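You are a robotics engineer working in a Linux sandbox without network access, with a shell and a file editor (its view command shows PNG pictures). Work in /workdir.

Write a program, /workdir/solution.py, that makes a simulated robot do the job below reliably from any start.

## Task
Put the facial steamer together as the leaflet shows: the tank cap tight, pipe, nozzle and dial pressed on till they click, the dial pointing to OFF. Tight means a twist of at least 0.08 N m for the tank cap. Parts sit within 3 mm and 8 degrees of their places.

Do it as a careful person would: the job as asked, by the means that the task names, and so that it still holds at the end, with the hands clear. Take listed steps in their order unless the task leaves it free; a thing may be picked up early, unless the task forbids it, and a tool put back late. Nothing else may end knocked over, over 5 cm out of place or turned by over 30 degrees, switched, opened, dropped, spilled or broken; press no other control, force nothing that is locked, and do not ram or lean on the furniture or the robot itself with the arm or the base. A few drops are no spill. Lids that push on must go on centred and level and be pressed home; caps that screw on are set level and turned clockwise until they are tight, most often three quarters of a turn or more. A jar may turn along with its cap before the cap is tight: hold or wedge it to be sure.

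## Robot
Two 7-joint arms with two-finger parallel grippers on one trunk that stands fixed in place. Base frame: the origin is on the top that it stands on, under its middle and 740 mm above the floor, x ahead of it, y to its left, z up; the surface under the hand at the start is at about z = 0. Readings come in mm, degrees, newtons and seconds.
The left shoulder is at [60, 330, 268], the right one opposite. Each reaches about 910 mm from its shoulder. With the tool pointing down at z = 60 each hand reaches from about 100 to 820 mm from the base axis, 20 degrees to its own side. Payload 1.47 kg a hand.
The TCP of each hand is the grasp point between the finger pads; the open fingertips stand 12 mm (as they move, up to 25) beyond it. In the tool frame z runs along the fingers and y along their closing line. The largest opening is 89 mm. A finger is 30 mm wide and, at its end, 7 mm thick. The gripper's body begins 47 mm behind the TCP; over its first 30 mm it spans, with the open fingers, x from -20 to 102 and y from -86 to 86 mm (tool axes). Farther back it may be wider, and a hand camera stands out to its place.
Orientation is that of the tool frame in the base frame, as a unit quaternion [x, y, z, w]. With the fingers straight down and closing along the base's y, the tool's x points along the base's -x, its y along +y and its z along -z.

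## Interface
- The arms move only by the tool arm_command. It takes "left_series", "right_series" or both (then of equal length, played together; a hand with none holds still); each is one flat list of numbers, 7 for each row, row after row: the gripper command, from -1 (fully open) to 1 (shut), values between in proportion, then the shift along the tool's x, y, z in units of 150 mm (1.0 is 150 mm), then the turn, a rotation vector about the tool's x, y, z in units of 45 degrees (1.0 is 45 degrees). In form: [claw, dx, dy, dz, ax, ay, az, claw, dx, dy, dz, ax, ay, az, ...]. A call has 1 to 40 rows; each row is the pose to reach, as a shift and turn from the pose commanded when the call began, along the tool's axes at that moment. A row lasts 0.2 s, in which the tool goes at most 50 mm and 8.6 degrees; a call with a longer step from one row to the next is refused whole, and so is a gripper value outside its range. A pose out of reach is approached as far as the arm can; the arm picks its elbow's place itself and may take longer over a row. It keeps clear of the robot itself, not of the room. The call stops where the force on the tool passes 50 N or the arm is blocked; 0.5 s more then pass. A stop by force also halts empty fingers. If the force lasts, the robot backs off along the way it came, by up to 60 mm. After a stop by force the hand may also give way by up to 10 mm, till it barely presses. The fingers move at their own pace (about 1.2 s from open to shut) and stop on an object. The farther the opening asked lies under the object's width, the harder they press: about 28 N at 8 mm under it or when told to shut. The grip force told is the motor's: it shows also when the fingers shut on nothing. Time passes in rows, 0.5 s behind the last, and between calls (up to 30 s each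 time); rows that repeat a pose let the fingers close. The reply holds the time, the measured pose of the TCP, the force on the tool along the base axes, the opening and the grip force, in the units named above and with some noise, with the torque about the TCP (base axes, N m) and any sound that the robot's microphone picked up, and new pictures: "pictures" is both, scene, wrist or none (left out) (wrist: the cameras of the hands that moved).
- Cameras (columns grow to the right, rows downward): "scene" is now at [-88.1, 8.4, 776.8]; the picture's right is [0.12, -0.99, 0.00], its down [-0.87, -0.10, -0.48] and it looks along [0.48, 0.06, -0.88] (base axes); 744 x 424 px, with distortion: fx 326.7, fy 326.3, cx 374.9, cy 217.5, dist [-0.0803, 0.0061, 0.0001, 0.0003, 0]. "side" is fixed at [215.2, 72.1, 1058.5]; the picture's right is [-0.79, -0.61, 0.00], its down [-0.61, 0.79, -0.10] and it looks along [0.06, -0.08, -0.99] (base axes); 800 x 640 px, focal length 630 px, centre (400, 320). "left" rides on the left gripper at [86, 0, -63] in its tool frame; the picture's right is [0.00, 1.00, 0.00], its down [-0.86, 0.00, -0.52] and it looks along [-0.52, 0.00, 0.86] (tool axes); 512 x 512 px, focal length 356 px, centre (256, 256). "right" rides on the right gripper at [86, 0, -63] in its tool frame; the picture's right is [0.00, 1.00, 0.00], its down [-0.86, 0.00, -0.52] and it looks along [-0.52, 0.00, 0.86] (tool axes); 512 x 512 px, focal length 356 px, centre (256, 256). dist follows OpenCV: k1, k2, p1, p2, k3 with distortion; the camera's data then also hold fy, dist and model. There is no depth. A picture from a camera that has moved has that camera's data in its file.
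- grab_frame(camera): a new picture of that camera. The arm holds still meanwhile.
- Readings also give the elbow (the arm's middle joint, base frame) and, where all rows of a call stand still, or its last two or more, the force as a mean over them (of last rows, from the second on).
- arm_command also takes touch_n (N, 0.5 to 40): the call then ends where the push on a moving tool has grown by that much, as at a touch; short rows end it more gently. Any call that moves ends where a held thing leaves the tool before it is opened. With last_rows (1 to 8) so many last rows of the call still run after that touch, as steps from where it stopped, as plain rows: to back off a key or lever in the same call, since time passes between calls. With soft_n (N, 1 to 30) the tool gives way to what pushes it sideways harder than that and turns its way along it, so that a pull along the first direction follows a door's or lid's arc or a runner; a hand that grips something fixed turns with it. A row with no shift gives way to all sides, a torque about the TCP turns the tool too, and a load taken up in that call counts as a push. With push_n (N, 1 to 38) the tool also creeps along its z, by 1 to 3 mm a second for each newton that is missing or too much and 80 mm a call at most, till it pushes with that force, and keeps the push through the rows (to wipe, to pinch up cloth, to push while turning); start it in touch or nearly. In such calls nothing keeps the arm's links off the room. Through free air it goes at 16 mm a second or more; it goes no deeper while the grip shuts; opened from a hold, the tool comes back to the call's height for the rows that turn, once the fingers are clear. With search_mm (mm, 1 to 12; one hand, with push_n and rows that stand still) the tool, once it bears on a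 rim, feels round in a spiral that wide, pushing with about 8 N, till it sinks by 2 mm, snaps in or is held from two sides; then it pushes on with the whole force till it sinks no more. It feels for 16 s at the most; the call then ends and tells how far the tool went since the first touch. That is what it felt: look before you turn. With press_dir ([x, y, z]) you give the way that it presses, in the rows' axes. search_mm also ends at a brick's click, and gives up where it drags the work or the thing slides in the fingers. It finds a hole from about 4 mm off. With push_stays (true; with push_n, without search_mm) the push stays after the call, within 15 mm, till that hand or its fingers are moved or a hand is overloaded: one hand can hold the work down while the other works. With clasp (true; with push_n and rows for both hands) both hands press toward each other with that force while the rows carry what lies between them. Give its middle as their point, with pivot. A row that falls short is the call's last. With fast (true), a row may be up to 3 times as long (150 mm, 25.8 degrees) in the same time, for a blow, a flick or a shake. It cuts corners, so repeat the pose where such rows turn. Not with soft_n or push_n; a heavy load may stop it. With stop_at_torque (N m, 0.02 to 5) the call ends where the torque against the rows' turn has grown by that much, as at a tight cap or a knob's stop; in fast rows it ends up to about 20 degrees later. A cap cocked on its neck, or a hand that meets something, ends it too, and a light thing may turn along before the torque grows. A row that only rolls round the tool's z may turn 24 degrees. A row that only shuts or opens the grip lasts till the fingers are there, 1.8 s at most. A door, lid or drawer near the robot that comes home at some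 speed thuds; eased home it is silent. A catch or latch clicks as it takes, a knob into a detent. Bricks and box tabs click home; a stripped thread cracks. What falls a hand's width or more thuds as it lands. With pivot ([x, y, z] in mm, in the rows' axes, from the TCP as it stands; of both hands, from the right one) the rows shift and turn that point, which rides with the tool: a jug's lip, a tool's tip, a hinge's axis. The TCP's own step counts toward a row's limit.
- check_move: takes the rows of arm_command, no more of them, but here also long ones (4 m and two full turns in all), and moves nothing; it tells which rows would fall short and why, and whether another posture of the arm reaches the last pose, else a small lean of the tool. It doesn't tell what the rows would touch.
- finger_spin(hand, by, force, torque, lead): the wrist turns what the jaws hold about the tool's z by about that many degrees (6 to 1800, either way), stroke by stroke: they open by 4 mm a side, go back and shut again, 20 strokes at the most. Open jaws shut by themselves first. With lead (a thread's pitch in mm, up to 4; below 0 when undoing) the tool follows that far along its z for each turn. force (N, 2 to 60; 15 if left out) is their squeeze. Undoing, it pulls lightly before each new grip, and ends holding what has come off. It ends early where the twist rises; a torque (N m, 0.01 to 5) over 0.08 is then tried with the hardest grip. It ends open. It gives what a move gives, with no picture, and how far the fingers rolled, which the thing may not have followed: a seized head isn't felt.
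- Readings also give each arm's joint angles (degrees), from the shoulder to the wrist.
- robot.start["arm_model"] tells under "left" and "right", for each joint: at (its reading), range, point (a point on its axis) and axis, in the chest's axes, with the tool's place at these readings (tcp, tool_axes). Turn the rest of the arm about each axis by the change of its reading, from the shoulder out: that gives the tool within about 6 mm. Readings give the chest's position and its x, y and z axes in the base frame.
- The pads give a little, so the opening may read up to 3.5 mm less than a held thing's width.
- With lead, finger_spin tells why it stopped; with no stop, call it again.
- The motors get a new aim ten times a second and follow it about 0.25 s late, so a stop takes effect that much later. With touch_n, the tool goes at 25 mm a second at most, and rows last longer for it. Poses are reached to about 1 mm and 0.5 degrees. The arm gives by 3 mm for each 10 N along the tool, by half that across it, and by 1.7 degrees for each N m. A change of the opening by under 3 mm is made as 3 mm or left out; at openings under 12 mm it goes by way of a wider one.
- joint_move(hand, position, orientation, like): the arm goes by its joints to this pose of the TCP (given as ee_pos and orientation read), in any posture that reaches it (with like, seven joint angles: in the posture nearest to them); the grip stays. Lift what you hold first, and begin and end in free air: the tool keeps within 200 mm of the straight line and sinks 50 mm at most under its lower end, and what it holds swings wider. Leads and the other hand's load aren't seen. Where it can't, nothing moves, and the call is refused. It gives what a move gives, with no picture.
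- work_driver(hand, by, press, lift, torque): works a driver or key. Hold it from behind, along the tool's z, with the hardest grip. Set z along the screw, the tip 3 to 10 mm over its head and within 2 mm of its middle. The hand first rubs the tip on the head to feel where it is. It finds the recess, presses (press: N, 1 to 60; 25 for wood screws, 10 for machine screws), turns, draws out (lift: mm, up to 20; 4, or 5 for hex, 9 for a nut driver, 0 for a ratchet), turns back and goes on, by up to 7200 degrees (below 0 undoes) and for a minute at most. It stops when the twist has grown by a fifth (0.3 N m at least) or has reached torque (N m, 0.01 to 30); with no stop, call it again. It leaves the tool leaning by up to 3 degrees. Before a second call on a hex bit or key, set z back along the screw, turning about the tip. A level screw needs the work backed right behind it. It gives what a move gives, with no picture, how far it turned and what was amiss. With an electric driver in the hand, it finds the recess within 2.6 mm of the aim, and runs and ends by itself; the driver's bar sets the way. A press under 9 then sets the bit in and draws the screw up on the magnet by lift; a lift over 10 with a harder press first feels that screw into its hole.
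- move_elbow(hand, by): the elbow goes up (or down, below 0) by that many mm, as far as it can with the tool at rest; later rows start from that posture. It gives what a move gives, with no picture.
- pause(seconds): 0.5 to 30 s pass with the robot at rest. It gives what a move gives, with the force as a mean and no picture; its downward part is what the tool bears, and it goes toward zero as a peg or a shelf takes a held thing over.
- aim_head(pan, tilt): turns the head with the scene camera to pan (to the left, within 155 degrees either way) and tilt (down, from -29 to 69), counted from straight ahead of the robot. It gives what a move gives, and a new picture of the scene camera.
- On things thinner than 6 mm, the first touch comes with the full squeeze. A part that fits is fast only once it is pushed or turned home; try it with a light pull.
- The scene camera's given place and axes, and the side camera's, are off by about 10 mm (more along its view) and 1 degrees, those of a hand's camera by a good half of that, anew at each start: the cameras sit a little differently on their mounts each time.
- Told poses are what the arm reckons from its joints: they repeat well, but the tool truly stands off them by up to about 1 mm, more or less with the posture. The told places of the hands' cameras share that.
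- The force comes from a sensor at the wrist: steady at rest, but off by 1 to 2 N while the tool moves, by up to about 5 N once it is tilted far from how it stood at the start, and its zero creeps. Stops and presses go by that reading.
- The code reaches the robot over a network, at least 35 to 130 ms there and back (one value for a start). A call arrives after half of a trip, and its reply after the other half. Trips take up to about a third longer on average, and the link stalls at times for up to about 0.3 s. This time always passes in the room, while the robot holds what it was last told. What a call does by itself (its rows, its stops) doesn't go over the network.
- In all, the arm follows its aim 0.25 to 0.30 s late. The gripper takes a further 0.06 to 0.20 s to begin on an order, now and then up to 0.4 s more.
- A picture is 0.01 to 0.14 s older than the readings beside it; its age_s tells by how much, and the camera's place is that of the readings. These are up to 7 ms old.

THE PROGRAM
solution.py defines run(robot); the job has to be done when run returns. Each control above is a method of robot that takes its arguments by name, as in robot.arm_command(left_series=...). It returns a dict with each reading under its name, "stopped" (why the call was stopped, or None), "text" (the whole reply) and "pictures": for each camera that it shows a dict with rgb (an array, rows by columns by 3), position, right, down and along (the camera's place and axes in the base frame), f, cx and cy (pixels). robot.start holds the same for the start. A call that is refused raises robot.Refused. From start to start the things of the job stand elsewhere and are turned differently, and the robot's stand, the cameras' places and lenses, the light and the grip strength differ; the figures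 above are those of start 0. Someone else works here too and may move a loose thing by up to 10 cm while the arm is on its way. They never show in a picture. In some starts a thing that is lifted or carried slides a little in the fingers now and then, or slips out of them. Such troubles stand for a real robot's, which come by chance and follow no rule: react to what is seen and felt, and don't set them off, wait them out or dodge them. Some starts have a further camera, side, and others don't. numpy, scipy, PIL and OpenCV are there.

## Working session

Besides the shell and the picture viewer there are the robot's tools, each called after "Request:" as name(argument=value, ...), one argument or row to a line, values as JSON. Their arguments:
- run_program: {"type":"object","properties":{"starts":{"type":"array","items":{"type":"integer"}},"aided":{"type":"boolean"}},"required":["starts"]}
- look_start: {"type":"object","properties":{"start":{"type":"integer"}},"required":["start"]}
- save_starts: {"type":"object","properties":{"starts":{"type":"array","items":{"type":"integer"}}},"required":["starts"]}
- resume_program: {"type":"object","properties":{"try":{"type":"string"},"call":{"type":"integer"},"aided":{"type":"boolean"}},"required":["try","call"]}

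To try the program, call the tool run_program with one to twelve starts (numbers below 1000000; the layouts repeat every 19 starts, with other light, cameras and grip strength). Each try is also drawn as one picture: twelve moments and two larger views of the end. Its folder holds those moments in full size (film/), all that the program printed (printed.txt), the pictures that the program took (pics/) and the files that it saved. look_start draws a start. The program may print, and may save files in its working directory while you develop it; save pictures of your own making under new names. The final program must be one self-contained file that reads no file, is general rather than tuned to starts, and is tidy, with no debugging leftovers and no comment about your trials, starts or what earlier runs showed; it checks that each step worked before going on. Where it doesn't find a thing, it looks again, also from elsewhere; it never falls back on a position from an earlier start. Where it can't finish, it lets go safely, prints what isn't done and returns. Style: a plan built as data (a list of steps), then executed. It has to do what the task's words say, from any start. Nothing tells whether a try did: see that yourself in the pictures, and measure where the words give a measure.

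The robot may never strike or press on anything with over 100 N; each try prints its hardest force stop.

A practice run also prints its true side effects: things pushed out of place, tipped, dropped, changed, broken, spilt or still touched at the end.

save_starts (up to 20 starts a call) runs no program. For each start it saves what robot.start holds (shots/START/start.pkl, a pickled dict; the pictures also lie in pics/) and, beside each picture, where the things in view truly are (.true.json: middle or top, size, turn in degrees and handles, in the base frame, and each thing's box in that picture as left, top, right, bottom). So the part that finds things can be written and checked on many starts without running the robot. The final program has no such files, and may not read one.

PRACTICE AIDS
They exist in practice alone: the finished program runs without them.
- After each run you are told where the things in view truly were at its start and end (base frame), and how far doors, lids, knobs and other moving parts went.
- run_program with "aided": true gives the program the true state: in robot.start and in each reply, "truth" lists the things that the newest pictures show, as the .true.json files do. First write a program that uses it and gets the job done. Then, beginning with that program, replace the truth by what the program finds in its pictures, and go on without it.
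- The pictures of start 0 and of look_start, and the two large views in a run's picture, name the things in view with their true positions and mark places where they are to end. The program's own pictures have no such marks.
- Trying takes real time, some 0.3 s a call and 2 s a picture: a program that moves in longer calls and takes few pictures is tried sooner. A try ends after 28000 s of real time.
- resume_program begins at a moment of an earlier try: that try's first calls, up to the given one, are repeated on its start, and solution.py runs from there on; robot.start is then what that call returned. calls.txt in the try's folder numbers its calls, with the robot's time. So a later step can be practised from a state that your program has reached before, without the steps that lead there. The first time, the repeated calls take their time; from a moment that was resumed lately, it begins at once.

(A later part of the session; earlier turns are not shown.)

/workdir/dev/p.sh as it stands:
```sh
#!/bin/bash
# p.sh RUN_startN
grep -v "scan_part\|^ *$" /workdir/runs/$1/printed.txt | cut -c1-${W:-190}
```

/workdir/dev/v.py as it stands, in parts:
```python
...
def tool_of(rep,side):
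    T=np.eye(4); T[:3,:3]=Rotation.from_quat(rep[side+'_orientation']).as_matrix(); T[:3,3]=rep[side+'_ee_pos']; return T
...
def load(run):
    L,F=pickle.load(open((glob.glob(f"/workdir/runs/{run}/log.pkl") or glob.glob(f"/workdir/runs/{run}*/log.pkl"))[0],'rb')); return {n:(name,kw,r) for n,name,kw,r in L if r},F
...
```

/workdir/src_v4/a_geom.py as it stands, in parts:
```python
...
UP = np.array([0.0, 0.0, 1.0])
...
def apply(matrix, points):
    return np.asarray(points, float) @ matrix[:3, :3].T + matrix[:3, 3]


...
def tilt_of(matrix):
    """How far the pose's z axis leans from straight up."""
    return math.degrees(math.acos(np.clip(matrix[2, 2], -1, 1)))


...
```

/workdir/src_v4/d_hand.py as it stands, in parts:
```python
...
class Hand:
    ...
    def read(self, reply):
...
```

```bash
cd /workdir && W=200 dev/p.sh 036_start21 | awk '/INJECT/{f=1} f' | grep -v "check \|scan_part" | cut -c1-200 | head -100
```

```text
!! INJECT drop filter move at [322.8  65.8 123.4]
73 t137 l set_on>bring>fly>move [322.6  65.8 168.5] yaw-226 j7 -4 F[ 0.2 -0.  -0.2] T[-0.01, 0.03, -0.01] w5.5  
74 t139 l set_on>bring>fly>move>let_go>set_opening [322.6  65.8 168.5] yaw-226 j7 -4 F[ 0.2 -0.  -0.2] T[0.0, 0.03, -0.01] w14.4  
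!! TROUBLE the filter left the fingers
Trying to put the filter in its seat: the filter left the fingers.
75 pause {'seconds': 3}
== step 3.0 set_on filter (call 75, cpu 39)
      truth [464.0, 9.0, 8.0] -55.0 90 [-3.0, 19.0]
77 t144 l set_on>take>hunt>overlook>fly>move [400.6 -13.2 295.5] yaw-225 j7 0 F[ 0.1 -0.3 -0.2] T[0.05, 0.02, 0.0] w69.8  
78 LOOK l set_on>take>hunt>overlook>look [400.7 -12.8 295.3]
      fit filter take>hunt>fit_part 0.35/0.84 e-0 at[322.7  66.   45. ] moved[ 0.2  0.1 -0. ] mid err[-140.9   57.4   52. ] TILT90/2
      fit filter take>hunt>fit_part 0.31/1.00 e-4 at[321.9  67.2  50.1] moved[-0.6  1.2  1.1] mid err[-142.3   60.    57. ] TILT90/6
      fit filter take>hunt>fit_part 0.41/1.00 e-0 at[322.6  66.5  53.3] moved[0.1 0.5 0.3] mid err[-140.9   58.9   60.2] TILT90/5
80 t152 l set_on>take>hunt>study>overlook>fly>move [453.5 -14.3 159.6] yaw61 j7 -73 F[0.4 0.1 0.3] T[-0.01, 0.06, 0.0] w69.8  
81 t153 l set_on>take>hunt>study>overlook>lower>move [453.6 -14.3 159.9] yaw61 j7 -73 F[0.3 0.  0.2] T[0.0, 0.05, 0.0] w69.8  
82 t154 l set_on>take>hunt>study>overlook>lower>feel [454.2 -14.9 150. ] yaw61 j7 -73 F[ 0.2  0.  -0.1] T[0.0, 0.04, -0.01] w69.8  
83 LOOK l set_on>take>hunt>study>overlook>look [454.1 -14.9 150. ]
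85 t156 l set_on>take>hunt>study>overlook>fly>rise>move [454.  -15.  159.3] yaw61 j7 -73 F[ 0.3 -0.1 -0.2] T[0.02, 0.04, -0.01] w69.8  
86 t159 l set_on>take>hunt>study>overlook>fly>move [478.9 -14.8 159.3] yaw-239 j7 -16 F[0.1 0.1 0. ] T[0.0, 0.0, -0.01] w69.8  
87 t160 l set_on>take>hunt>study>overlook>lower>move [478.7 -14.9 158.9] yaw-239 j7 -16 F[ 0.  -0.1 -0.2] T[0.01, 0.0, -0.01] w69.8  
88 t161 l set_on>take>hunt>study>overlook>lower>feel [478.9 -14.3 150. ] yaw-239 j7 -16 F[0.3 0.  0.2] T[0.01, 0.03, 0.0] w69.8  
89 LOOK l set_on>take>hunt>study>overlook>look [478.9 -14.4 150.3]
91 t163 l set_on>take>hunt>study>overlook>fly>rise>move [478.8 -14.  159.3] yaw-239 j7 -16 F[ 0.1 -0.4  0.1] T[0.07, 0.0, -0.01] w69.8  
92 t166 l set_on>take>hunt>study>overlook>fly>move [484.5  23.7 159.5] yaw-139 j7 77 F[ 0.4 -0.1  0. ] T[0.03, 0.06, 0.0] w69.8  
93 t167 l set_on>take>hunt>study>overlook>lower>feel [484.7  23.4 149.9] yaw-139 j7 77 F[ 0.3 -0.3  0. ] T[0.05, 0.05, 0.0] w69.8  
94 LOOK l set_on>take>hunt>study>overlook>look [484.7  23.5 149.6]
      fit filter hunt>study>fit_part 0.84/1.00 e69 at[477.6  17.3   7.3] moved[-0.4  1.4 -4. ] mid err[ 1.2 -0.2 -0.9] TILT90/91
      fit filter hunt>study>fit_part 0.83/1.00 e71 at[452.8   0.4   6.8] moved[-1.3  3.2 -4.7] mid err[ 1.2 -0.2 -1. ] TILT90/88
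      fit filter hunt>study>fit_part 0.83/1.00 e71 at[452.8   0.4   6.8] moved[-0.8  1.9 -4.5] mid err[ 1.2 -0.2 -1. ] TILT90/89
      fit filter hunt>study>fit_part 0.84/1.00 e69 at[477.6  17.3   7.3] moved[-0.1  1.5 -6. ] mid err[ 1.2 -0.2 -1. ] TILT90/91
      fit filter hunt>study>fit_part 0.83/1.00 e71 at[452.8   0.4   6.8] moved[-0. -0. -0.] mid err[ 1.2 -0.2 -1. ] TILT90/88
95 t170 l set_on>take>rearrange>hands_for>use>park>move [484.5  24.  295.4] yaw-139 j7 77 F[0.4 0.  0.2] T[0.01, 0.06, 0.0] w69.8  
96 t174 l set_on>take>rearrange>hands_for>use>park>move [365.9 425.1 294.9] yaw-163 j7 15 F[ 0.2 -0.5  0. ] T[0.08, 0.02, -0.01] w40.2  
97 pause {'seconds': 0.5}
98 pause {'seconds': 0.5}
   PICK filter left polar [ -39.1  515.2   26.  -106.6    0.     0.     0. ] stretch 439 leeway 17 tilt 89->89 purchase 22 cpu 45
102 t181 l set_on>take>rearrange>pick>come_over>fly>move [467.2  29.4 164.9] yaw42 j7 -106 F[ 0.  -0.2  0.4] T[0.03, 0.01, -0.01] w29.2  
103 t182 l set_on>take>rearrange>pick>come_over>fly>move [459.3   4.8 158.5] yaw34 j7 -111 F[0.1 0.1 0.1] T[0.0, 0.0, 0.0] w29.2  
104 LOOK l set_on>take>rearrange>pick>come_over>look [459.4   4.7 158.8]
      fit filter track_round>track>fit_part 0.75/1.00 e21 at[453.7   0.9   5.3] moved[ 0.9  0.5 -1.4] mid err[ 2.1  0.3 -1.9] TILT90/87
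105 t188 l set_on>take>rearrange>pick>come_over>lower>feel [459.4   4.8  58.3] yaw34 j7 -114 F[ 0.1 -0.1  0. ] T[0.01, 0.01, 0.0] w29.2  
106 LOOK l set_on>take>rearrange>pick>come_over>look [459.1   4.8  58.2]
      fit filter track_round>track>fit_part 0.90/1.00 e39 at[452.4   0.7   8.5] moved[-0.4  0.4  1.8] mid err[0.8 0.3 0.2] TILT90/91
107 t190 l set_on>take>rearrange>pick>lower>move [459.2   4.8  58.2] yaw34 j7 -114 F[ 0.  -0.2  0. ] T[0.03, 0.0, 0.0] w29.2  
108 t192 l set_on>take>rearrange>pick>lower>feel [459.2   5.1  25.9] yaw34 j7 -116 F[ 0.2 -0.4  0.2] T[0.06, 0.03, -0.01] w29.2  
109 t193 l set_on>take>rearrange>pick>set_opening [459.2   5.   26. ] yaw34 j7 -116 F[ 0.3 -0.4  0.2] T[0.05, 0.04, -0.01] w15.6  
110 t195 l set_on>take>rearrange>pick>feel [459.1   5.5  41.1] yaw34 j7 -115 F[-0.4  0.3 -0.4] T[-0.02, -0.05, 0.01] w15.6  
111 LOOK l set_on>take>rearrange>put_down>look [459.4   5.3  41.5]
      fit filter put_down>see_held>fit 0.66/0.80 e22 at[454.8   2.5  21.1] moved[ 2.   1.6 -1.2] mid err[ 3.2  2.  -1.8] TILT90/89
      held filter before mid err[ 1.2  0.3 -0.5] TILT90/88 after mid err[ 1.2  0.3 -0.5] TILT90/88 
114 t197 l set_on>take>rearrange>put_down>fly>rise>move [459.6   4.9 159.5] yaw34 j7 -110 F[0.3 0.  0.1] T[0.0, 0.04, 0.0] w15.6  
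115 t202 l set_on>take>rearrange>put_down>fly>move [461.7   9.9 159.2] yaw-167 j7 43 F[ 0.2 -0.2 -0.3] T[0.03, 0.03, 0.0] w15.6  
116 t204 l set_on>take>rearrange>put_down>fly>move [463.1  11.1 158.9] yaw-120 j7 87 F[ 0.4 -0.1  0. ] T[0.02, 0.06, 0.0] w15.6  
117 t208 l set_on>take>rearrange>put_down>lower>feel [463.3  11.8  67.3] yaw-120 j7 80 F[ 0.5 -0.3  0. ] T[0.05, 0.07, 0.0] w15.6  
118 t215 l set_on>take>rearrange>put_down>feel [463.2  11.6  26.2] yaw-120 j7 77 F[ 0.2 -0.2  0.3] T[0.02, 0.03, 0.0] w15.6  ["stopped in row 30 (left hand): the force on the tool changed by as much a
119 t216 l set_on>take>rearrange>put_down>let_go>set_opening [463.2  11.6  26.2] yaw-120 j7 77 F[ 0.3 -0.2 -0.1] T[0.01, 0.06, 0.0] w24.6  
120 t217 l set_on>take>rearrange>put_down>move [462.9  11.2  45.8] yaw-120 j7 79 F[0.4 0.2 0. ] T[-0.03, 0.05, -0.01] w24.6  
122 t219 l set_on>take>rearrange>put_down>study>overlook>fly>rise>move [462.9  11.4 159.2] yaw-120 j7 88 F[ 0.   0.2 -0.1] T[-0.03, -0.01, 0.01] w69.4  
123 t224 l set_on>take>rearrange>put_down>study>overlook>fly>move [448.7 -14.8 158.9] yaw84 j7 -59 F[0.5 0.  0.3] T[0.0, 0.05, 0.0] w69.4  
124 t225 l set_on>take>rearrange>put_down>study>overlook>fly>move [445.8 -17.8 158.6] yaw61 j7 -81 F[ 0.  -0.2 -0.4] T[0.03, 0.01, 0.0] w69.4  
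125 t226 l set_on>take>rearrange>put_down>study>overlook>lower>move [447.  -18.1 158.7] yaw61 j7 -81 F[-0.1  0.  -0.3] T[0.0, -0.01, -0.01] w69.4  
126 t227 l set_on>take>rearrange>put_down>study>overlook>lower>feel [447.  -17.9 149.9] yaw61 j7 -81 F[ 0.2 -0.1  0.1] T[0.01, 0.03, 0.0] w69.4  
127 LOOK l set_on>take>rearrange>put_down>study>overlook>look [447.  -17.9 150.1]
129 t229 l set_on>take>rearrange>put_down>study>overlook>fly>rise>move [446.9 -18.  159.4] yaw61 j7 -81 F[ 0.   0.  -0.3] T[0.01, 0.0, 0.0] w69.4  
130 t232 l set_on>take>rearrange>put_down>study>overlook>fly>move [473.  -17.8 159.1] yaw-239 j7 -26 F[ 0.1 -0.1  0. ] T[0.01, 0.01, 0.0] w69.4  
131 t233 l set_on>take>rearrange>put_down>study>overlook>lower>feel [473.2 -17.6 150. ] yaw-239 j7 -27 F[ 0.3 -0.1  0.1] T[0.03, 0.05, 0.0] w69.4  
132 LOOK l set_on>take>rearrange>put_down>study>overlook>look [473.1 -17.5 150. ]
134 t235 l set_on>take>rearrange>put_down>study>overlook>fly>rise>move [473.2 -17.4 159.5] yaw-239 j7 -26 F[ 0.3  0.  -0.2] T[0.01, 0.04, -0.01] w69.4  
135 t238 l set_on>take>rearrange>put_down>study>overlook>fly>move [479.4  22.8 159.2] yaw-139 j7 66 F[ 0.1 -0.4 -0.3] T[0.05, 0.02, 0.0] w69.4  
136 t239 l set_on>take>rearrange>put_down>study>overlook>lower>feel [479.4  22.5 149.9] yaw-139 j7 65 F[ 0.1  0.1 -0.2] T[-0.01, 0.02, 0.0] w69.4  
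137 LOOK l set_on>take>rearrange>put_down>study>overlook>look [479.4  22.6 150.2]
      fit filter put_down>study>fit_part 0.83/1.00 e69 at[467.5  17.7   7.7] moved[ 0.6 -0.6 -0.3] mid err[ 0.9 -0.2 -0.3] TILT90/90
      fit filter put_down>study>fit_part 0.84/1.00 e76 at[452.4  -8.1   7.6] moved[ 0.5 -0.4 -1. ] mid err[ 0.9 -0.2 -0.4] TILT90/90
      fit filter put_down>study>fit_part 0.85/1.00 e80 at[452.3  -8.1   7.6] moved[-0.   0.   0.1] mid err[ 0.9 -0.2 -0.4] TILT90/90
138 t242 l set_on>take>rearrange>hands_for>use>park>move [478.8  23.  294.9] yaw-139 j7 71 F[ 0.6 -0.4 -0.1] T[0.05, 0.09, 0.0] w69.4  
139 t245 l set_on>take>rearrange>hands_for>use>park>move [364.1 424.  294.8] yaw-163 j7 36 F[ 0.2 -0.4  0.1] T[0.05, 0.03, 0.0] w39.8  
140 pause {'seconds': 0.5}
141 pause {'seconds': 0.5}
142 pause {'seconds': 0.5}
   PICK filter right polar [ 39.9 521.6  27.   19.7   0.   -0.   -0. ] stretch 446 leeway 9 tilt 90->90 purchase 26 cpu 47
146 t252 r set_on>take>rearrange>pick>come_over>fly>move [460.5   4.8 159. ] yaw-120 j7 -20 F[ 0.2  0.4 -0.1] T[-0.06, 0.03, 0.0] w29.6  
147 LOOK r set_on>take>rearrange>pick>come_over>look [460.7   4.5 159. ]
      fit filter track_round>track>fit_part 0.71/1.00 e17 at[451.8  -8.6   6.3] moved[-0.5 -0.4 -1.3] mid err[ 0.6 -0.7 -1.6] TILT90/89
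148 t254 r set_on>take>rearrange>pick>come_over>lower>move [460.8   4.6 159. ] yaw-120 j7 -20 F[ 0.3  0.4 -0.2] T[-0.06, 0.04, 0.0] w29.6  
149 t259 r set_on>take>rearrange>pick>come_over>lower>feel [460.4   4.6  58.9] yaw-120 j7 -21 F[ 0.1  0.3 -0.3] T[-0.02, 0.01, 0.02] w29.6  
150 LOOK r set_on>take>rearrange>pick>come_over>look [460.6   4.6  59.3]
      fit filter track_round>track>fit_part 0.67/1.00 e15 at[451.5  -9.    6.1] moved[-0.8 -0.9 -1.6] mid err[ 0.1 -1.1 -1.6] TILT90/88
151 t261 r set_on>take>rearrange>pick>lower>move [460.6   4.6  59.2] yaw-120 j7 -21 F[ 0.2  0.1 -0.3] T[0.0, 0.01, 0.01] w29.6  
152 t263 r set_on>take>rearrange>pick>lower>feel [460.1   4.7  27. ] yaw-120 j7 -21 F[0.3 0.7 0.1] T[-0.1, 0.04, 0.01] w29.6  
153 t265 r set_on>take>rearrange>pick>set_opening [460.1   4.7  27. ] yaw-120 j7 -21 F[0.2 0.5 0.1] T[-0.11, 0.03, 0.01] w15.6  
154 t266 r set_on>take>rearrange>pick>feel [459.9   5.   41.9] yaw-120 j7 -21 F[-0.1  0.7  0.2] T[-0.1, -0.01, 0.01] w15.6  
155 LOOK r set_on>take>rearrange>put_down>look [460.    4.8  42.7]
      fit filter put_down>see_held>fit 0.63/0.78 e14 at[452.   -9.2  22.4] moved[-0.4 -1.1 -0.9] mid err[ 0.6 -1.3 -1.3] TILT90/88
      held filter before mid err[ 1.  -0.2 -0.7] TILT90/90 after mid err[ 1.  -0.2 -0.7] TILT90/90 
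158 t269 r set_on>take>rearrange>put_down>fly>rise>move [459.9   4.7 159.6] yaw-120 j7 -20 F[ 0.1  0.4 -0.1] T[-0.05, -0.01, 0.0] w15.6  
159 t272 r set_on>take>rearrange>put_down>fly>move [460.    4.9 159.4] yaw-30 j7 -108 F[ 0.3  0.2 -0.3] T[-0.02, 0.02, 0.0] w15.6  
160 t276 r set_on>take>rearrange>put_down>lower>feel [459.9   5.   67.2] yaw-30 j7 -107 F[-0.1  0.3 -0.4] T[-0.04, -0.03, 0.0] w15.6  
161 t283 r set_on>take>rearrange>put_down>feel [460.3   5.2  27. ] yaw-30 j7 -106 F[0.  0.5 0.2] T[-0.07, 0.0, 0.0] w15.6  ["stopped in row 30 (right hand): the force on the tool changed by as much as
162 t284 r set_on>take>rearrange>put_down>let_go>set_opening [460.3   5.1  26.9] yaw-30 j7 -106 F[0.1 0.7 0. ] T[-0.07, -0.01, -0.01] w24.6  
163 t286 r set_on>take>rearrange>put_down>move [460.2   4.8  47.2] yaw-30 j7 -107 F[ 0.1  0.6 -0.1] T[-0.09, 0.01, -0.01] w24.6  
```

```bash
cd /workdir; for s in 24 28 33; do echo "=== $s"; W=170 dev/p.sh 036_start$s | awk '/INJECT/{f=1} f' | grep "INJECT\|!! TROUBLE\|PICK\|SWUNG\|put_down>let_go\|== step\|  truth" | cut -c1-150 | head -42; done
```

```text
=== 24
!! INJECT drop filter rise at [295.1 307.5 124.8]
!! TROUBLE the filter left the fingers
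== step 3.0 set_on filter (call 75, cpu 38)
      truth [114.0, 381.0, 8.0] -119.0 90 [-2.0, 17.0]
!! TROUBLE no hand can take the filter
== step 3.0 set_on filter (call 88, cpu 44)
      truth [114.0, 381.0, 8.0] -119.0 90 [-2.0, 17.0]
!! TROUBLE no hand can take the filter
== step 3.0 set_on filter (call 101, cpu 49)
      truth [114.0, 381.0, 8.0] -119.0 90 [-2.0, 17.0]
!! TROUBLE no hand can take the filter
== step 3.0 set_on filter (call 114, cpu 54)
      truth [114.0, 381.0, 8.0] -119.0 90 [-2.0, 17.0]
!! TROUBLE no hand can take the filter
=== 28
!! INJECT drop filter rise at [245.2  56.9 124.6]
!! TROUBLE the filter left the fingers
== step 3.0 set_on filter (call 141, cpu 42)
      truth [250.0, 15.0, 12.0] 55.0 90 [2.0, 22.0]
   PICK filter right polar [ 61.2 394.5  30.7  -5.3   0.    0.   -0. ] stretch 319 leeway 87 tilt 89->89 purchase 3 cpu 47
   PICK filter right polar [ 61.2 395.2  30.5  -0.8  -0.   -0.    0. ] stretch 319 leeway 85 tilt 92->92 purchase 3 cpu 54
206 t279 r set_on>take>rearrange>put_down>let_go>set_opening [160.3 118.5  30.8] yaw-1 j7 -73 F[ 0.1  0.2 -0. ] T[-0.01, 0.02, -0.01] w39.5  
   PICK filter right polar [ 76.7 440.2  32.7   9.7   0.   53.   -0. ] stretch 243 leeway 8 tilt 91->0 purchase 8 cpu 56
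248 t350 r set_on>take>rearrange>put_down>let_go>set_opening [223.8  27.4  39.2] yaw-210 j7 25 F[ 0.1 -0.6 -0.1] T[0.06, 0.06, -0.03] w24.9  
   PICK filter right polar [ 65.7 393.8  35.8 -94.8   0.  -30.    0. ] stretch 327 leeway 48 tilt 180->90 purchase 14 cpu 58
286 t415 r set_on>take>rearrange>put_down>let_go>set_opening [168.   64.   32.1] yaw-60 j7 -167 F[ 0.3 -0.3  0.1] T[-0.02, 0.09, 0.07] w24.9  
   PICK filter right polar [ 74.8 409.3  33.   45.   -0.   53.   -0. ] stretch 248 leeway 36 tilt 89->0 purchase 12 cpu 59
323 t479 r set_on>take>rearrange>put_down>let_go>set_opening [223.5  27.9  36.2] yaw-210 j7 24 F[ 0.2 -0.2 -0. ] T[-0.01, 0.05, 0.02] w24.9  
   PICK filter right polar [ 65.7 394.1  35.6 -93.8   0.  -30.    0. ] stretch 330 leeway 47 tilt 180->90 purchase 14 cpu 61
364 t547 r set_on>take>rearrange>put_down>let_go>set_opening [168.6  64.   32.4] yaw-60 j7 -168 F[ 0.5 -0.5 -0.1] T[-0.02, 0.12, 0.08] w24.9  
   PICK filter right polar [ 74.6 409.4  35.   45.3  -0.   37.   -0. ] stretch 255 leeway 29 tilt 90->90 purchase 8 cpu 64
400 t605 r set_on>take>rearrange>put_down>let_go>set_opening [178.5  48.8  35.3] yaw-60 j7 -138 F[ 0.4 -0.2  0. ] T[0.0, 0.1, 0.05] w24.9  
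   PICK filter right polar [  73.1  400.5   35.4 -133.     0.   -30.     0. ] stretch 257 leeway 32 tilt 89->0 purchase 10 cpu 66
440 t677 r set_on>take>rearrange>put_down>let_go>set_opening [171.4  58.9  32.9] yaw-60 j7 -168 F[ 0.3 -0.6  0. ] T[0.0, 0.09, 0.04] w24.9  
!! TROUBLE the filter cannot be taken as it is needed
== step 3.0 set_on filter (call 459, cpu 68)
      truth [159.0, 81.0, 19.0] -49.0 180 [4.0, 34.0]
   PICK filter right polar [  75.5  404.1   35.6 -157.9   -0.   -30.    -0. ] stretch 230 leeway 6 tilt 180->90 purchase 14 cpu 69
482 t753 r set_on>take>rearrange>put_down>let_go>set_opening [212.9  24.2  30.8] yaw-60 j7 -164 F[ 0.2 -0.8 -0.1] T[0.02, 0.08, 0.03] w24.9  
   PICK filter right polar [  67.1  388.3   35.3 -127.3    0.   -30.    -0. ] stretch 255 leeway 66 tilt 90->0 purchase 10 cpu 71
521 t824 r set_on>take>rearrange>put_down>let_go>set_opening [171.9  57.8  32.2] yaw-60 j7 -167 F[ 0.1 -0.8 -0.4] T[0.06, 0.09, 0.01] w24.9  
   PICK filter right polar [  74.9  403.    35.7 -151.8    0.   -30.     0. ] stretch 235 leeway 13 tilt 180->90 purchase 14 cpu 74
562 t894 r set_on>take>rearrange>put_down>let_go>set_opening [212.8  23.9  32.7] yaw-60 j7 -164 F[ 0.1 -0.8 -0.1] T[0.03, 0.06, -0.02] w24.9  
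   PICK filter right polar [ 69.6 401.2  34.1  49.9   0.   15.    0. ] stretch 288 leeway 49 tilt 91->91 purchase 14 cpu 76
!! TROUBLE the filter is not to be seen
== step 3.0 set_on filter (call 859, cpu 192)
      truth [250.0, 74.0, 12.0] -168.0 90 [1.0, 23.0]
   PICK filter right polar [  63.7  435.1   35.4 -141.5   -0.   -37.    -0. ] stretch 267 leeway 70 tilt 91->0 purchase 9 cpu 239
977 t1614 r set_on>take>rearrange>put_down>let_go>set_opening [171.8  58.6  32.6] yaw-60 j7 -163 F[-0.2  0.3 -0. ] T[-0.08, 0.02, 0.02] w24.9  
   PICK filter right polar [  74.9  403.6   35.6 -150.7    0.   -30.     0. ] stretch 236 leeway 14 tilt 180->90 purchase 14 cpu 243
1019 t1687 r set_on>take>rearrange>put_down>let_go>set_opening [266.6  37.7  31.8] yaw0 j7 -136 F[-0.7 -0.2 -0.6] T[-0.02, 0.12, 0.0] w24.9  
   PICK filter right polar [  62.5  413.8   29.4 -151.5    0.    -0.     0. ] stretch 338 leeway 86 tilt 91->91 purchase 3 cpu 245
1049 t1744 r set_on>take>rearrange>put_down>let_go>set_opening [161.3 118.6  30.3] yaw-0 j7 -78 F[-0.3  0.2 -0.3] T[-0.03, -0.06, -0.01] w38.8  
   PICK filter right polar [ 76.  441.3  32.8  12.7  -0.   53.   -0. ] stretch 242 leeway 17 tilt 91->0 purchase 8 cpu 247
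1088 t1813 r set_on>take>rearrange>put_down>let_go>set_opening [223.6  27.6  40.1] yaw-210 j7 -76 F[-0.5  0.2 -0.3] T[-0.03, 0.0, 0.0] w24.9  
   PICK filter right polar [ 65.9 397.1  35.3 -85.9   0.  -30.   -0. ] stretch 350 leeway 46 tilt 180->90 purchase 14 cpu 250
1132 t1874 r set_on>take>rearrange>put_down>let_go>set_opening [197.4  23.9  32.1] yaw-120 j7 -56 F[-0.3  0.   0.4] T[-0.04, 0.02, -0.01] w24.9  
=== 33
!! INJECT drop cap rise at [274.1 192.5 136.8]
!! TROUBLE the cap left the fingers
== step 5.0 set_on cap (call 140, cpu 41)
      truth [272.0, 191.0, 13.0] -89.0 0 [4.0, 21.0]
   PICK cap left polar [-33.2 253.   33.9 123.2   0.    0.    0. ] stretch 177 leeway 92 tilt 0->0 purchase 10 cpu 46
== step 5.1 screw_down cap (call 182, cpu 47)
      truth [321.0, 70.0, 143.0] 11.0 0 [134.0, 151.0]
== step 5.2 tighten cap (call 215, cpu 47)
      truth [322.0, 69.0, 139.0] -36.0 0 [130.0, 147.0]
== step 5.3 press_home cap (call 236, cpu 48)
      truth [321.0, 68.0, 139.0] -61.0 0 [130.0, 147.0]
== step 6.0 set_on pipe (call 244, cpu 48)
      truth [366.0, -354.0, 54.0] -80.0 0 [4.0, 104.0]
   PICK pipe right polar [ -4.4 306.8 115.9 -25.6  -0.    0.   -0. ] stretch 250 leeway 54 tilt 0->0 purchase 0 cpu 49
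== step 6.1 press_home pipe (call 268, cpu 50)
      truth [339.0, -16.0, 96.0] -7.0 0 [46.0, 146.0]
== step 7.0 set_on basket (call 281, cpu 51)
      truth [273.0, -208.0, 18.0] -80.0 0 [4.0, 32.0]
   PICK basket right polar [ 29.9 245.8  48.5   0.1  -0.    0.   -0. ] stretch 172 leeway 86 tilt 0->0 purchase 8 cpu 51
== step 7.1 press_home basket (call 305, cpu 52)
      truth [339.0, -16.0, 141.0] -67.0 0 [127.0, 155.0]
== step 8.0 set_on wick (call 312, cpu 53)
      truth [343.0, -200.0, 23.0] -80.0 0 [4.0, 41.0]
   PICK wick right polar [ 24.6 311.8  55.8  35.4  -0.    0.   -0. ] stretch 238 leeway 53 tilt 0->0 purchase 8 cpu 53
== step 8.1 press_home wick (call 335, cpu 54)
      truth [340.0, -15.0, 149.0] -98.0 0 [130.0, 167.0]
== step 9.0 set_on nozzle (call 342, cpu 55)
      truth [343.0, -274.0, 41.0] -60.0 0 [4.0, 78.0]
   PICK nozzle right polar [ 11.6 296.7  53.1  18.4   0.   -0.    0. ] stretch 223 leeway 21 tilt 0->0 purchase 24 cpu 55
!! INJECT drop nozzle move at [ 370.7 -149.9  198.9]
!! TROUBLE the nozzle left the fingers
== step 9.0 set_on nozzle (call 358, cpu 56)
      truth [352.0, -219.0, 23.0] -91.0 90 [-2.0, 47.0]
   PICK nozzle right polar [ 22.3 316.1  43.3 -23.3   0.   45.    0. ] stretch 130 leeway 33 tilt 88->0 purchase 18 cpu 65
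421 t683 r set_on>take>rearrange>put_down>let_go>set_opening [ 315.9 -236.2   40.5] yaw-108 j7 4 F[0.2 0.2 0.5] T[0.01, 0.03, 0.07] w48.3  
   PICK nozzle right polar [ 16.3 261.4  53.4 -20.    0.    0.   -0. ] stretch 188 leeway 53 tilt 0->0 purchase 24 cpu 69
   PICK nozzle right polar [ 16.4 261.4  53.1 129.6   0.    0.    0. ] stretch 188 leeway 90 tilt 0->0 purchase 24 cpu 72
== step 9.1 check_aim nozzle (call 476, cpu 73)
      truth [330.0, -17.0, 174.0] -78.0 1 [137.0, 211.0]
== step 9.2 press_home nozzle (call 480, cpu 74)
      truth [330.0, -17.0, 174.0] -78.0 1 [137.0, 211.0]
== step 10.0 set_on dial (call 493, cpu 74)
```

```bash
cd /workdir && cat src/a_geom.py | sed -n 1,280p | grep -n "def \|class " ; cat dev/st.py
```

```text
29:def pose(shift=(0, 0, 0), turn=(0, 0, 0)):
37:def upright(x, y, z, yaw=0.0):
41:def spun(yaw):
45:def tipped(angle):
49:def inverse(matrix):
53:def apply(matrix, points):
57:def shifted(matrix, shift):
62:def raised(matrix, rise):
66:def turn_of(matrix):
70:def bearing(vector):
74:def heading(angle):
78:def wrap(angle):
82:def tilt_of(matrix):
87:def stands(matrix):
91:def lies(matrix):
95:def angle_between(a, b):
99:def span(a, b):
104:def gap(a, b):
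109:def alike(a, b, shift, turn=360.0):
113:def distance(points, start, end):
120:def segment(start, end, spacing):
128:def circle(radius, height, spacing):
135:def patch(centre, reach, step):
146:class Turned:
152:    def __init__(self, corners, tint, trust=1.0, smooth=False):
155:    def hit(self, eye, rays):
177:    def lines(self, eye, spacing):
190:    def skin(self, spacing):
196:class Box:
200:    def __init__(self, low, high, tint="", trust=0.0):
204:    def hit(self, eye, rays):
210:    def lines(self, eye, spacing):
216:    def skin(self, spacing):
221:    def contains(self, points):
224:    def outside(self, points):
229:def turned(corners, tint, place=ORIGIN, **looks):
233:def block(low, high, **looks):
237:def placed(model, where):
241:def skin_of(model, spacing):
245:def cast(scene, eye, rays):
256:class Relief:
261:    def __init__(self, scene):
272:    def cells(self, points):
275:    def room(self, points):
# offline bench from a saved state
exec(open('/workdir/dev/v.py').read())
def unplain(v,b):
    k,x=v
    return {'thing':lambda:BY[x],'hand':lambda:b.hands[x=='right'],'array':lambda:np.array(x),'dict':lambda:{unplain(p,b):unplain(q,b) for p,q in x},'list':lambda:[unplain(p,b) for p in x],'set':lambda:{unplain(p,b) for p in x},'raw':lambda:x,'box':lambda:Box(*x),'load':lambda:Load(*[unplain(p,b) for p in x])}[k]()
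def bench_at(run,i,j,call=None):
    st=pickle.load(open(glob.glob(f'/workdir/runs/{run}*/states.pkl')[0],'rb'))
    k=[k for k in st if isinstance(k,tuple) and k[:2]==(i,j) and (call is None or k[2]==call)][0]
    b=Bench.__new__(Bench); b.hands=[Hand.__new__(Hand),Hand.__new__(Hand)]
    for o,d in zip((b,*b.hands),st[k]):
        for kk,v in d.items(): setattr(o,kk,unplain(v,b))
    return b
def why(ap,tool):
    h=ap.hand; w,s=h.wrist_angle(tool),h.stretch(tool)
    if abs(w)>WRIST_LIMIT: return 'wrist'
    if not FOLDED<s<STRETCHED: return 's%.0f'%s
    r=ap.relief.room(apply(tool,ap.skin))
    if not r: return 'room'
    l=ap.bench.leeway(tool)
    if l<=0: return 'l%.0f'%l
    return '%.0f/%.0f'%(ap.cost(tool),r)
```

```bash
cd /workdir && W=260 dev/p.sh 036_start21 | awk '/== step 3.0 set_on filter \(call 804/{f=1} f' | grep -v "scan_part" | cut -c1-260 | head -40; python - <<'EOF'
exec(open('/workdir/dev/v.py').read())
L,F=load('036_start21')
for n in range(806,820):
    a,kw,r=L[n]
    if a=='arm_command': print(n,r['left_joint angles'],[l for l in r['text'].split('\n') if not l.startswith(('left','right','chest','head','t:'))])
for j in L[0][2]['arm_model']['left']['joints'] if 'joints' in L[0][2]['arm_model']['left'] else [L[0][2]['arm_model']['left']]: print(j)
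EOF
```

```text
== step 3.0 set_on filter (call 804, cpu 80)
      truth [451.0, 0.0, 8.0] 150.0 90 [-3.0, 19.0]
805 t1322 r set_on>take>rearrange>hands_for>use>park>move [438.   20.8 295.1] yaw-60 j7 -83 F[ 0.4  0.6 -0.1] T[-0.08, 0.05, 0.02] w69.4  
806 t1326 r set_on>take>rearrange>hands_for>use>park>move [ 376.3 -375.9  294.6] yaw-188 j7 24 F[ 1.   0.9 -0.2] T[-0.14, 0.14, 0.02] w39.8  
807 pause {'seconds': 0.5}
   PICK filter left polar [-41.6 515.2  31.4 -78.6   0.  -37.   -0. ] stretch 491 leeway 28 tilt 91->0 purchase 10 cpu 80
811 t1332 l set_on>take>rearrange>pick>come_over>fly>move [459.2  35.2 171.4] yaw72 j7 -21 F[0.4 0.1 0.7] T[-0.08, 0.08, 0.03] w29.6  
812 t1333 l set_on>take>rearrange>pick>come_over>fly>move [455.8  20.6 167.1] yaw68 j7 -24 F[0.3 0.2 1. ] T[-0.13, 0.08, 0.03] w29.6  
813 t1334 l set_on>take>rearrange>pick>come_over>fly>move [456.2  19.8 167.3] yaw68 j7 -24 F[0.5 0.3 0.8] T[-0.1, 0.08, 0.03] w29.6  
814 t1335 l set_on>take>rearrange>pick>come_over>fly>move [456.1  19.8 167.3] yaw68 j7 -24 F[0.4 0.4 0.5] T[-0.08, 0.07, 0.03] w29.6  
!! TROUBLE the left hand fell short
Trying to put the filter in its seat: the left hand fell short.
815 pause {'seconds': 3}
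== step 3.0 set_on filter (call 815, cpu 80)
      truth [451.0, 0.0, 8.0] 150.0 90 [-3.0, 19.0]
   check ake>rearrange>in_reach>can_reach>reaches left hand would fall short: row 2, 3 (row 2: joint 1 at its end (1 is at the shoulder); short by 35.0 mm and 8.0 degrees; another 
   check ake>rearrange>in_reach>can_reach>reaches left hand would fall short: row 2, 3 (row 2: joint 1 at its end (1 is at the shoulder); short by 35.0 mm and 8.0 degrees; another 
   check ake>rearrange>in_reach>can_reach>reaches left hand would fall short: row 2, 3 (row 2: joint 1 at its end (1 is at the shoulder); short by 35.0 mm and 8.0 degrees; another 
   check ake>rearrange>in_reach>can_reach>reaches left hand would fall short: row 2, 3 (row 2: joint 1 at its end (1 is at the shoulder); short by 37.0 mm and 8.0 degrees; another 
   check ake>rearrange>in_reach>can_reach>reaches left hand would fall short: row 10, 11 (row 10: joint 1 at its end (1 is at the shoulder); short by 5.0 mm and 26.0 degrees; anoth
   check ake>rearrange>in_reach>can_reach>reaches left hand would fall short: row 10, 11 (row 10: joint 1 at its end (1 is at the shoulder); short by 5.0 mm and 26.0 degrees; anoth
   check ake>rearrange>in_reach>can_reach>reaches left hand would fall short: row 10, 11 (row 10: joint 1 at its end (1 is at the shoulder); short by 5.0 mm and 26.0 degrees; anoth
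   check ake>rearrange>in_reach>can_reach>reaches left hand would fall short: row 10, 11 (row 10: joint 1 at its end (1 is at the shoulder); short by 6.0 mm and 27.0 degrees; anoth
824 t1340 l set_on>take>rearrange>hands_for>use>park>move [455.8  21.  220.9] yaw68 j7 -28 F[0.4 0.3 0.7] T[-0.09, 0.07, 0.02] w29.6  
825 t1341 l set_on>take>rearrange>hands_for>use>park>move [457.3  22.  233.7] yaw68 j7 -29 F[0.5 0.3 0.6] T[-0.09, 0.09, 0.03] w29.6  
826 t1342 l set_on>take>rearrange>hands_for>use>park>move [458.2  23.2 244.3] yaw69 j7 -30 F[0.2 0.2 0.7] T[-0.08, 0.04, 0.01] w29.6  
!! TROUBLE the left hand fell short
Trying to put the filter in its seat: the left hand fell short.
827 pause {'seconds': 3}
828 t1346 l park_both>park>move [458.9  24.  262.3] yaw69 j7 -32 F[0.1 0.3 0.7] T[-0.08, 0.04, 0.0] w29.6  
829 t1347 l park_both>park>move [458.6  25.5 266.6] yaw69 j7 -32 F[0.7 0.2 0.4] T[-0.06, 0.11, 0.04] w29.6  
830 t1348 l park_both>park>move [459.9  25.7 271.3] yaw69 j7 -32 F[0.7 0.3 0.8] T[-0.1, 0.1, 0.03] w29.6  
!! TROUBLE the left hand fell short
Trying to let go and stand clear: the left hand fell short.
Not done: put the filter in its seat; put the tank over the filter; screw the cap tight; click the pipe into its socket; put the basket in the pipe; put the wick in the basket; click the nozzle onto the pipe; click the dial on; see that the dial points to OFF;
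END calls 830 cpu 80
TROUBLES [('DROP', 'filter', np.str_('move')), (74, 'the filter left the fingers'), (451, 'the filter cannot be taken as it is needed'), (802, 'the filter cannot be taken as it is needed'), (814, 'the left hand fell short'), (826, 'the left hand fell short'), 
806 [94.5, -94.0, -40.5, 126.2, -58.9, 130.7, 68.3] []
811 [174.6, -78.7, -78.0, 95.6, -89.0, 132.9, -20.9] []
812 [175.4, -66.1, -89.1, 95.9, -79.8, 120.7, -24.2] []
813 [175.5, -66.2, -89.0, 95.7, -79.9, 120.6, -24.2] []
814 [175.5, -66.2, -89.0, 95.7, -79.9, 120.7, -24.2] []
{'at': [61.14, -23.26, -22.91, 122.44, -8.98, 79.2, -138.35], 'range': [[-175.0, 175.0], [-116.0, 118.0], [-175.0, 175.0], [-3.0, 181.0], [-175.0, 175.0], [-95.0, 178.0], [-175.0, 175.0]], 'point': [[60.0, 330.0, 0.0], [60.0, 330.0, 0.0], [4.2, 431.3, 269.2], [43.5, 402.3, 288.3], [313.8, 178.4, 299.9], [313.8, 178.4, 299.9], [370.7, 127.8, 203.0]], 'axis': [[0.0, 0.0, -1.0], [0.8758, 0.4826, 0.0], [0.1906, -0.3459, -0.9187], [0.6342, 0.7577, -0.1537], [-0.7346, 0.6526, 0.1858], [0.6641, 0.7477, -0.0004], [-0.001, 0.0014, 1.0]], 'slides': [False, False, False, False, False, False, False], 'tcp': [370.9, 127.6, 53.2], 'tool_axes': [[-1.0, -0.0008, -0.001], [-0.0008, 1.0, -0.0014], [0.001, -0.0014, -1.0]]}
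```

```bash
cd /workdir && python - <<'EOF'
exec(open('/workdir/dev/v.py').read())
L,F=load('036_start28')
for n in list(range(1466,1482))+list(range(1742,1750)):
    if n not in L: continue
    a,kw,r=L[n]
    if a=='arm_command': print(n,r['right_ee_pos'],'tilt %.0f'%(180-tilt_of(tool_of(r,'right'))),r['right_joint angles'],[l[:200] for l in r['text'].split('\n') if not l.startswith(('left','right','chest','head','t:'))])
    else: print(n,a,r['text'][:150] if a=='check_move' else '')
EOF
W=150 dev/p.sh 036_start28 | grep "^147[0-3] \|^174[3-6] " | cut -c1-150
```

```text
1466 check_move right hand would fall short: row 1, 2, 3, 4, 5, 6 (row 1: the arm would meet the robot's body; short by 70.0 mm and 0.0 degrees; another posture of th
1467 check_move right hand would fall short: row 1, 2, 3, 4, 5, 6, 7 (row 1: the arm would meet the robot's body; short by 70.0 mm and 0.0 degrees; another posture of
1468 check_move right hand would fall short: row 1, 2, 3, 4, 5, 6, 7, 8, 9, 10, 11, 12 (row 1: the arm would meet the robot's body; short by 70.0 mm and 0.0 degrees; 
1469 check_move right hand would fall short: row 1, 2, 3, 4, 5, 6, 7, 8, 9, 10, 11, 12, 13 (row 1: the arm would meet the robot's body; short by 70.0 mm and 0.0 degre
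1470 check_move right hand would fall short: row 1, 2, 3, 4, 5, 6, 7, 8, 9, 10, 11, 12, 13, 14 (row 1: the arm would meet the robot's body; short by 70.0 mm and 0.0 d
1471 check_move right hand would fall short: row 1, 2, 3, 4, 5, 6, 7, 8 (row 1: the arm would meet the robot's body; short by 70.0 mm and 0.0 degrees; another posture
1472 check_move right hand would fall short: row 1, 2, 3, 4, 5, 6, 7, 8 (row 1: the arm would meet the robot's body; short by 70.0 mm and 0.0 degrees; another posture
1473 check_move right hand would fall short: row 1, 2, 3, 4, 5, 6, 7, 8 (row 1: the arm would meet the robot's body; short by 70.0 mm and 0.0 degrees; another posture
1474 [189.0, 8.2, 89.7] tilt 60 [23.0, -87.5, 118.7, 169.1, 163.2, 33.5, -54.9] []
1475 [188.9, 8.4, 89.5] tilt 60 [23.0, -87.6, 118.8, 169.0, 163.4, 33.5, -54.9] []
1476 [188.9, 8.4, 89.5] tilt 60 [23.0, -87.6, 118.8, 169.0, 163.4, 33.5, -54.9] []
1477 [188.9, 8.4, 89.5] tilt 60 [23.0, -87.6, 118.8, 169.0, 163.4, 33.5, -54.9] []
1478 [188.9, 8.4, 89.5] tilt 60 [23.0, -87.6, 118.8, 169.0, 163.4, 33.5, -54.9] []
1479 [188.9, 8.4, 89.5] tilt 60 [23.0, -87.6, 118.8, 169.0, 163.4, 33.5, -54.9] []
1480 check_move right hand would fall short: row 1, 2, 3, 4, 5 (row 1: the arm would meet the robot's body; short by 70.0 mm and 0.0 degrees; another posture of the a
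1481 check_move right hand would fall short: row 1, 2, 3, 4, 5 (row 1: the arm would meet the robot's body; short by 70.0 mm and 0.0 degrees; another posture of the a
1742 check_move right hand would fall short: row 1, 2, 3, 4, 5, 6, 7, 8, 9, 10, 11, 12, 13 (row 1: the arm would meet the robot's body; short by 70.0 mm and 0.0 degre
1743 check_move right hand would fall short: row 1, 2, 3, 4, 5, 6, 7, 8, 9, 10, 11, 12, 13, 14 (row 1: the arm would meet the robot's body; short by 70.0 mm and 0.0 d
1744 check_move right hand would fall short: row 1, 2, 3, 4, 5, 6, 7, 8 (row 1: the arm would meet the robot's body; short by 70.0 mm and 0.0 degrees; another posture
1745 check_move right hand would fall short: row 1, 2, 3, 4, 5, 6, 7, 8 (row 1: the arm would meet the robot's body; short by 70.0 mm and 0.0 degrees; another posture
1746 check_move right hand would fall short: row 1, 2, 3, 4, 5, 6, 7, 8 (row 1: the arm would meet the robot's body; short by 70.0 mm and 0.0 degrees; another posture
1747 [188.9, 8.4, 89.5] tilt 60 [23.0, -87.6, 118.8, 169.0, 163.4, 33.5, -54.9] []
1748 [188.9, 8.4, 89.5] tilt 60 [23.0, -87.6, 118.8, 169.0, 163.4, 33.5, -54.9] []
1749 [188.9, 8.4, 89.5] tilt 60 [23.0, -87.6, 118.8, 169.0, 163.4, 33.5, -54.9] []
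```

```bash
cd /workdir && cat > dev/t26.py <<'EOF'
exec(open('/workdir/dev/v.py').read())
def swivel(r,side):
    sh=np.array([60,330*(1 if side=='left' else -1),268.]); T=tool_of(r,side); w=apply(T,(0,0,-247)); e=np.array(r[side+'_elbow'])
    a=(w-sh)/np.linalg.norm(w-sh); u=UP-a*(a@UP); u/=np.linalg.norm(u); v=np.cross(a,u); d=e-sh
    return math.degrees(math.atan2(d@v,d@u))
for run in sys.argv[1:]:
    L,F=load(run); ns=[n for n in sorted(L) if L[n][0] in('start','arm_command')]
    for side in('left','right'):
        print(run,side,' '.join('%d/%d/%d'%(swivel(L[n][2],side),L[n][2][side+'_joint angles'][0],L[n][2][side+'_joint angles'][2]) for n in ns[::len(ns)//18]))
EOF
python dev/t26.py 035_start26 035_start10 035_start11 034_start1 034_start3 036_start21 036_start28 036_start33
```

```text
035_start26 left -38/81/-48 -16/7/-23 -11/17/-16 0/49/-3 -10/5/-20 0/44/1 -2/52/-6 6/28/17 10/20/25 11/22/19 -13/2/-19 -13/2/-19 -13/2/-19 -13/2/-19 -13/2/-19 0/55/1 1/-3/2 5/48/6 -11/77/-14
035_start26 right 8/57/-19 6/9/-10 11/18/-16 11/18/-16 11/18/-16 11/18/-16 11/18/-16 11/18/-16 11/18/-16 11/18/-16 -2/43/15 -2/37/4 -4/41/16 -4/39/17 1/16/-3 3/4/-5 3/4/-5 3/4/-5 3/4/-5
035_start10 left 3/34/16 3/-8/4 3/-8/4 3/-8/4 3/-8/4 3/-8/4 3/-8/4 3/-8/4 3/-8/4 3/-8/4 3/-8/4 3/-8/4 3/-8/4 3/-8/4 3/-8/4 3/-8/4 2/-8/4 3/-8/4 3/-8/4
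035_start10 right 2/-79/-8 -25/-18/20 -8/12/11 -6/14/17 0/39/21 0/26/40 -11/13/14 7/39/-10 14/48/-19 13/46/-18 16/-20/-32 0/12/0 0/11/0 12/-20/-11 -1/10/0 -9/0/8 -7/6/5 18/78/-28 16/89/-12
035_start11 left 2/35/18 2/-7/3 2/-7/3 2/-7/3 2/-7/3 2/-7/3 2/-7/3 2/-7/3 2/-7/3 2/-7/3 2/-7/3 2/-7/3 2/-7/3 2/-7/3 2/-7/3 2/-7/3 2/-7/3 2/-7/3 2/-7/3
035_start11 right 0/-88/0 6/-39/-13 -13/22/28 -6/33/27 -17/13/28 -20/12/26 -7/27/43 8/50/-11 15/60/-21 10/47/-12 19/-12/-46 -7/14/7 62/-21/-71 19/42/-18 19/40/-17 7/31/-5 3/29/-3 4/79/-2 14/95/-22
034_start1 left 0/43/5 -4/5/-6 -4/5/-6 -4/5/-6 -4/5/-6 -4/5/-6 -4/5/-6 -4/5/-6 -4/5/-6 -4/5/-6 -4/5/-6 -4/5/-6 -4/5/-6 -4/5/-6 -4/5/-6 -4/5/-6 -4/5/-6 -4/5/-6 -4/5/-6
034_start1 right 0/-86/-1 -38/-12/33 42/-78/108 39/-87/120 26/1/72 41/-88/128 73/-68/119 89/-60/119 87/-63/120 82/-62/123 42/-113/142 99/-174/96 97/-164/101 64/-94/137 58/-94/132 30/-123/153 29/-123/156 24/-87/141 20/-93/146
034_start3 left -25/82/-50 -16/8/-22 -11/18/-14 -10/23/-24 0/42/1 2/39/5 -41/66/-66 -15/71/-26 3/38/5 3/38/6 -27/18/-34 -27/18/-34 -27/18/-34 -27/18/-34 -27/18/-34 -27/18/-34 -8/47/-15 -12/92/-34 -6/87/-20
034_start3 right 3/48/-10 3/2/-5 9/12/-13 9/12/-13 9/12/-13 9/12/-13 9/12/-13 9/12/-13 9/12/-13 9/12/-13 -3/42/16 -3/41/18 -2/39/21 -3/24/4 -4/36/22 -6/19/40 2/1/-3 2/1/-3 2/1/-3
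036_start21 left -11/61/-22 -6/-5/-9 0/36/0 15/78/-45 -25/161/-118 -25/162/-119 -25/161/-118 -25/162/-119 -21/157/-110 -20/158/-112 -25/162/-119 -25/162/-119 -26/161/-118 -25/161/-117 -33/166/-115 -41/153/-104 -86/79/-46 -93/154/-83 -67/175/-89
036_start21 right 14/60/-23 5/28/-11 13/16/-18 13/15/-18 3/0/-5 3/-1/-4 2/-2/-4 2/-3/-3 2/-4/-2 1/-6/-1 0/-9/0 -1/-11/2 -2/-12/3 -2/-13/4 -4/-15/6 -4/-15/6 -4/-16/6 -24/-49/31 30/-138/143
036_start28 left -1/41/3 -6/9/-9 -6/8/-9 -6/8/-9 -6/8/-9 -6/8/-9 -6/8/-9 -6/8/-9 -6/8/-9 -6/8/-9 -6/8/-9 -6/8/-9 -6/8/-9 -6/8/-9 -6/8/-9 -6/8/-9 -6/8/-9 -5/8/-9 -5/8/-8
036_start28 right 0/-87/0 -29/7/36 -9/-3/63 -27/-29/110 -26/-19/90 -43/-53/100 -39/-18/85 -64/-6/67 -27/-17/89 -50/-10/50 -49/13/48 -22/-116/50 -36/-49/106 -6/-110/10 -49/-14/39 -52/-28/72 30/1/48 19/-36/103 -100/23/118
036_start33 left -11/61/-23 -1/7/-3 -1/4/-2 7/20/12 23/-14/57 15/-1/44 0/-18/1 0/-18/1 0/-18/1 0/-18/1 20/-19/23 1/-19/2 1/-19/2 21/-53/27 47/-64/68 9/-34/13 9/-34/16 9/-33/13 47/-40/64
036_start33 right 12/61/-23 13/16/-19 13/16/-19 13/16/-19 13/16/-19 13/16/-19 0/29/0 -1/34/13 19/66/-47 74/94/-47 52/63/-46 90/37/-60 16/117/-65 69/97/-48 35/47/-39 8/62/-17 29/39/-35 19/70/-26 38/50/-41
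```

```bash
cd /workdir && cat > solution.py <<'EOF'
import numpy as np
def show(tag, r, side):
    print(tag, r['t'], r[side+'_ee_pos'], r[side+'_orientation'], r[side+'_joint angles'], r[side+'_elbow'], r[side+'_width'], [l[:200] for l in r['text'].split('\n') if not l.startswith(('left','right','chest','head','t:'))])
def run(robot):
    side='right'
    show('start', robot.start, side)
    for k in range(3):
        try: show('elbow', robot.move_elbow(hand=side, by=300), side)
        except robot.Refused as e: print('refused', e)
    show('hold', robot.arm_command(right_series=[0.1,0,0,0,0,0,0]), side)
EOF
python - <<'EOF'
exec(open('/workdir/dev/v.py').read())
exec(open('/workdir/dev/t26.py').read().split('for run')[0])
L,F=load('034_start1')
print(' '.join('%d:%d/%d/%d/z%d'%(n,swivel(L[n][2],'right'),L[n][2]['right_joint angles'][1],L[n][2]['right_joint angles'][2],L[n][2]['right_ee_pos'][2]) for n in sorted(L) if L[n][0]=='arm_command' and n<110))
EOF
```

```text
2:0/-14/-1/z357 3:0/-14/-1/z357 4:0/-14/-1/z357 5:0/-15/-2/z294 6:-2/-31/3/z295 10:-35/-48/34/z295 11:-35/-48/34/z295 13:-57/-86/38/z175 14:-57/-86/38/z175 16:-21/-70/18/z174 17:-20/-70/17/z175 18:-20/-70/17/z175 20:-25/-56/30/z130 21:-25/-56/30/z129 23:-37/-63/41/z129 24:-37/-63/41/z129 25:-38/-63/25/z295 27:-26/-42/29/z294 28:-26/-42/29/z294 30:-38/-67/33/z174 31:-37/-67/33/z175 33:-8/-58/9/z175 34:-8/-58/8/z175 35:-7/-58/8/z175 37:-12/-43/18/z130 38:-12/-43/18/z130 40:-21/-48/29/z130 41:-21/-48/29/z130 43:-22/-51/26/z159 44:1/-26/-2/z296 45:1/-26/-2/z296 47:5/-31/-8/z219 48:5/-31/-8/z219 50:-45/-45/52/z295 51:-45/-45/52/z295 53:19/18/73/z220 54:19/18/73/z220 84:45/56/126/z159 85:45/56/126/z159 86:42/46/108/z69 87:42/46/108/z69 88:39/42/109/z68 89:39/42/109/z68 90:43/53/127/z159 91:43/53/127/z159 94:41/39/97/z159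 95:41/39/97/z159 96:41/40/81/z77 97:41/40/81/z78 98:41/40/81/z78 99:42/41/75/z48 100:42/41/75/z48 101:41/40/78/z63 103:41/38/99/z169 104:41/52/129/z169 105:41/52/129/z168 107:41/52/129/z168 108:41/52/129/z168 109:39/47/119/z111
```

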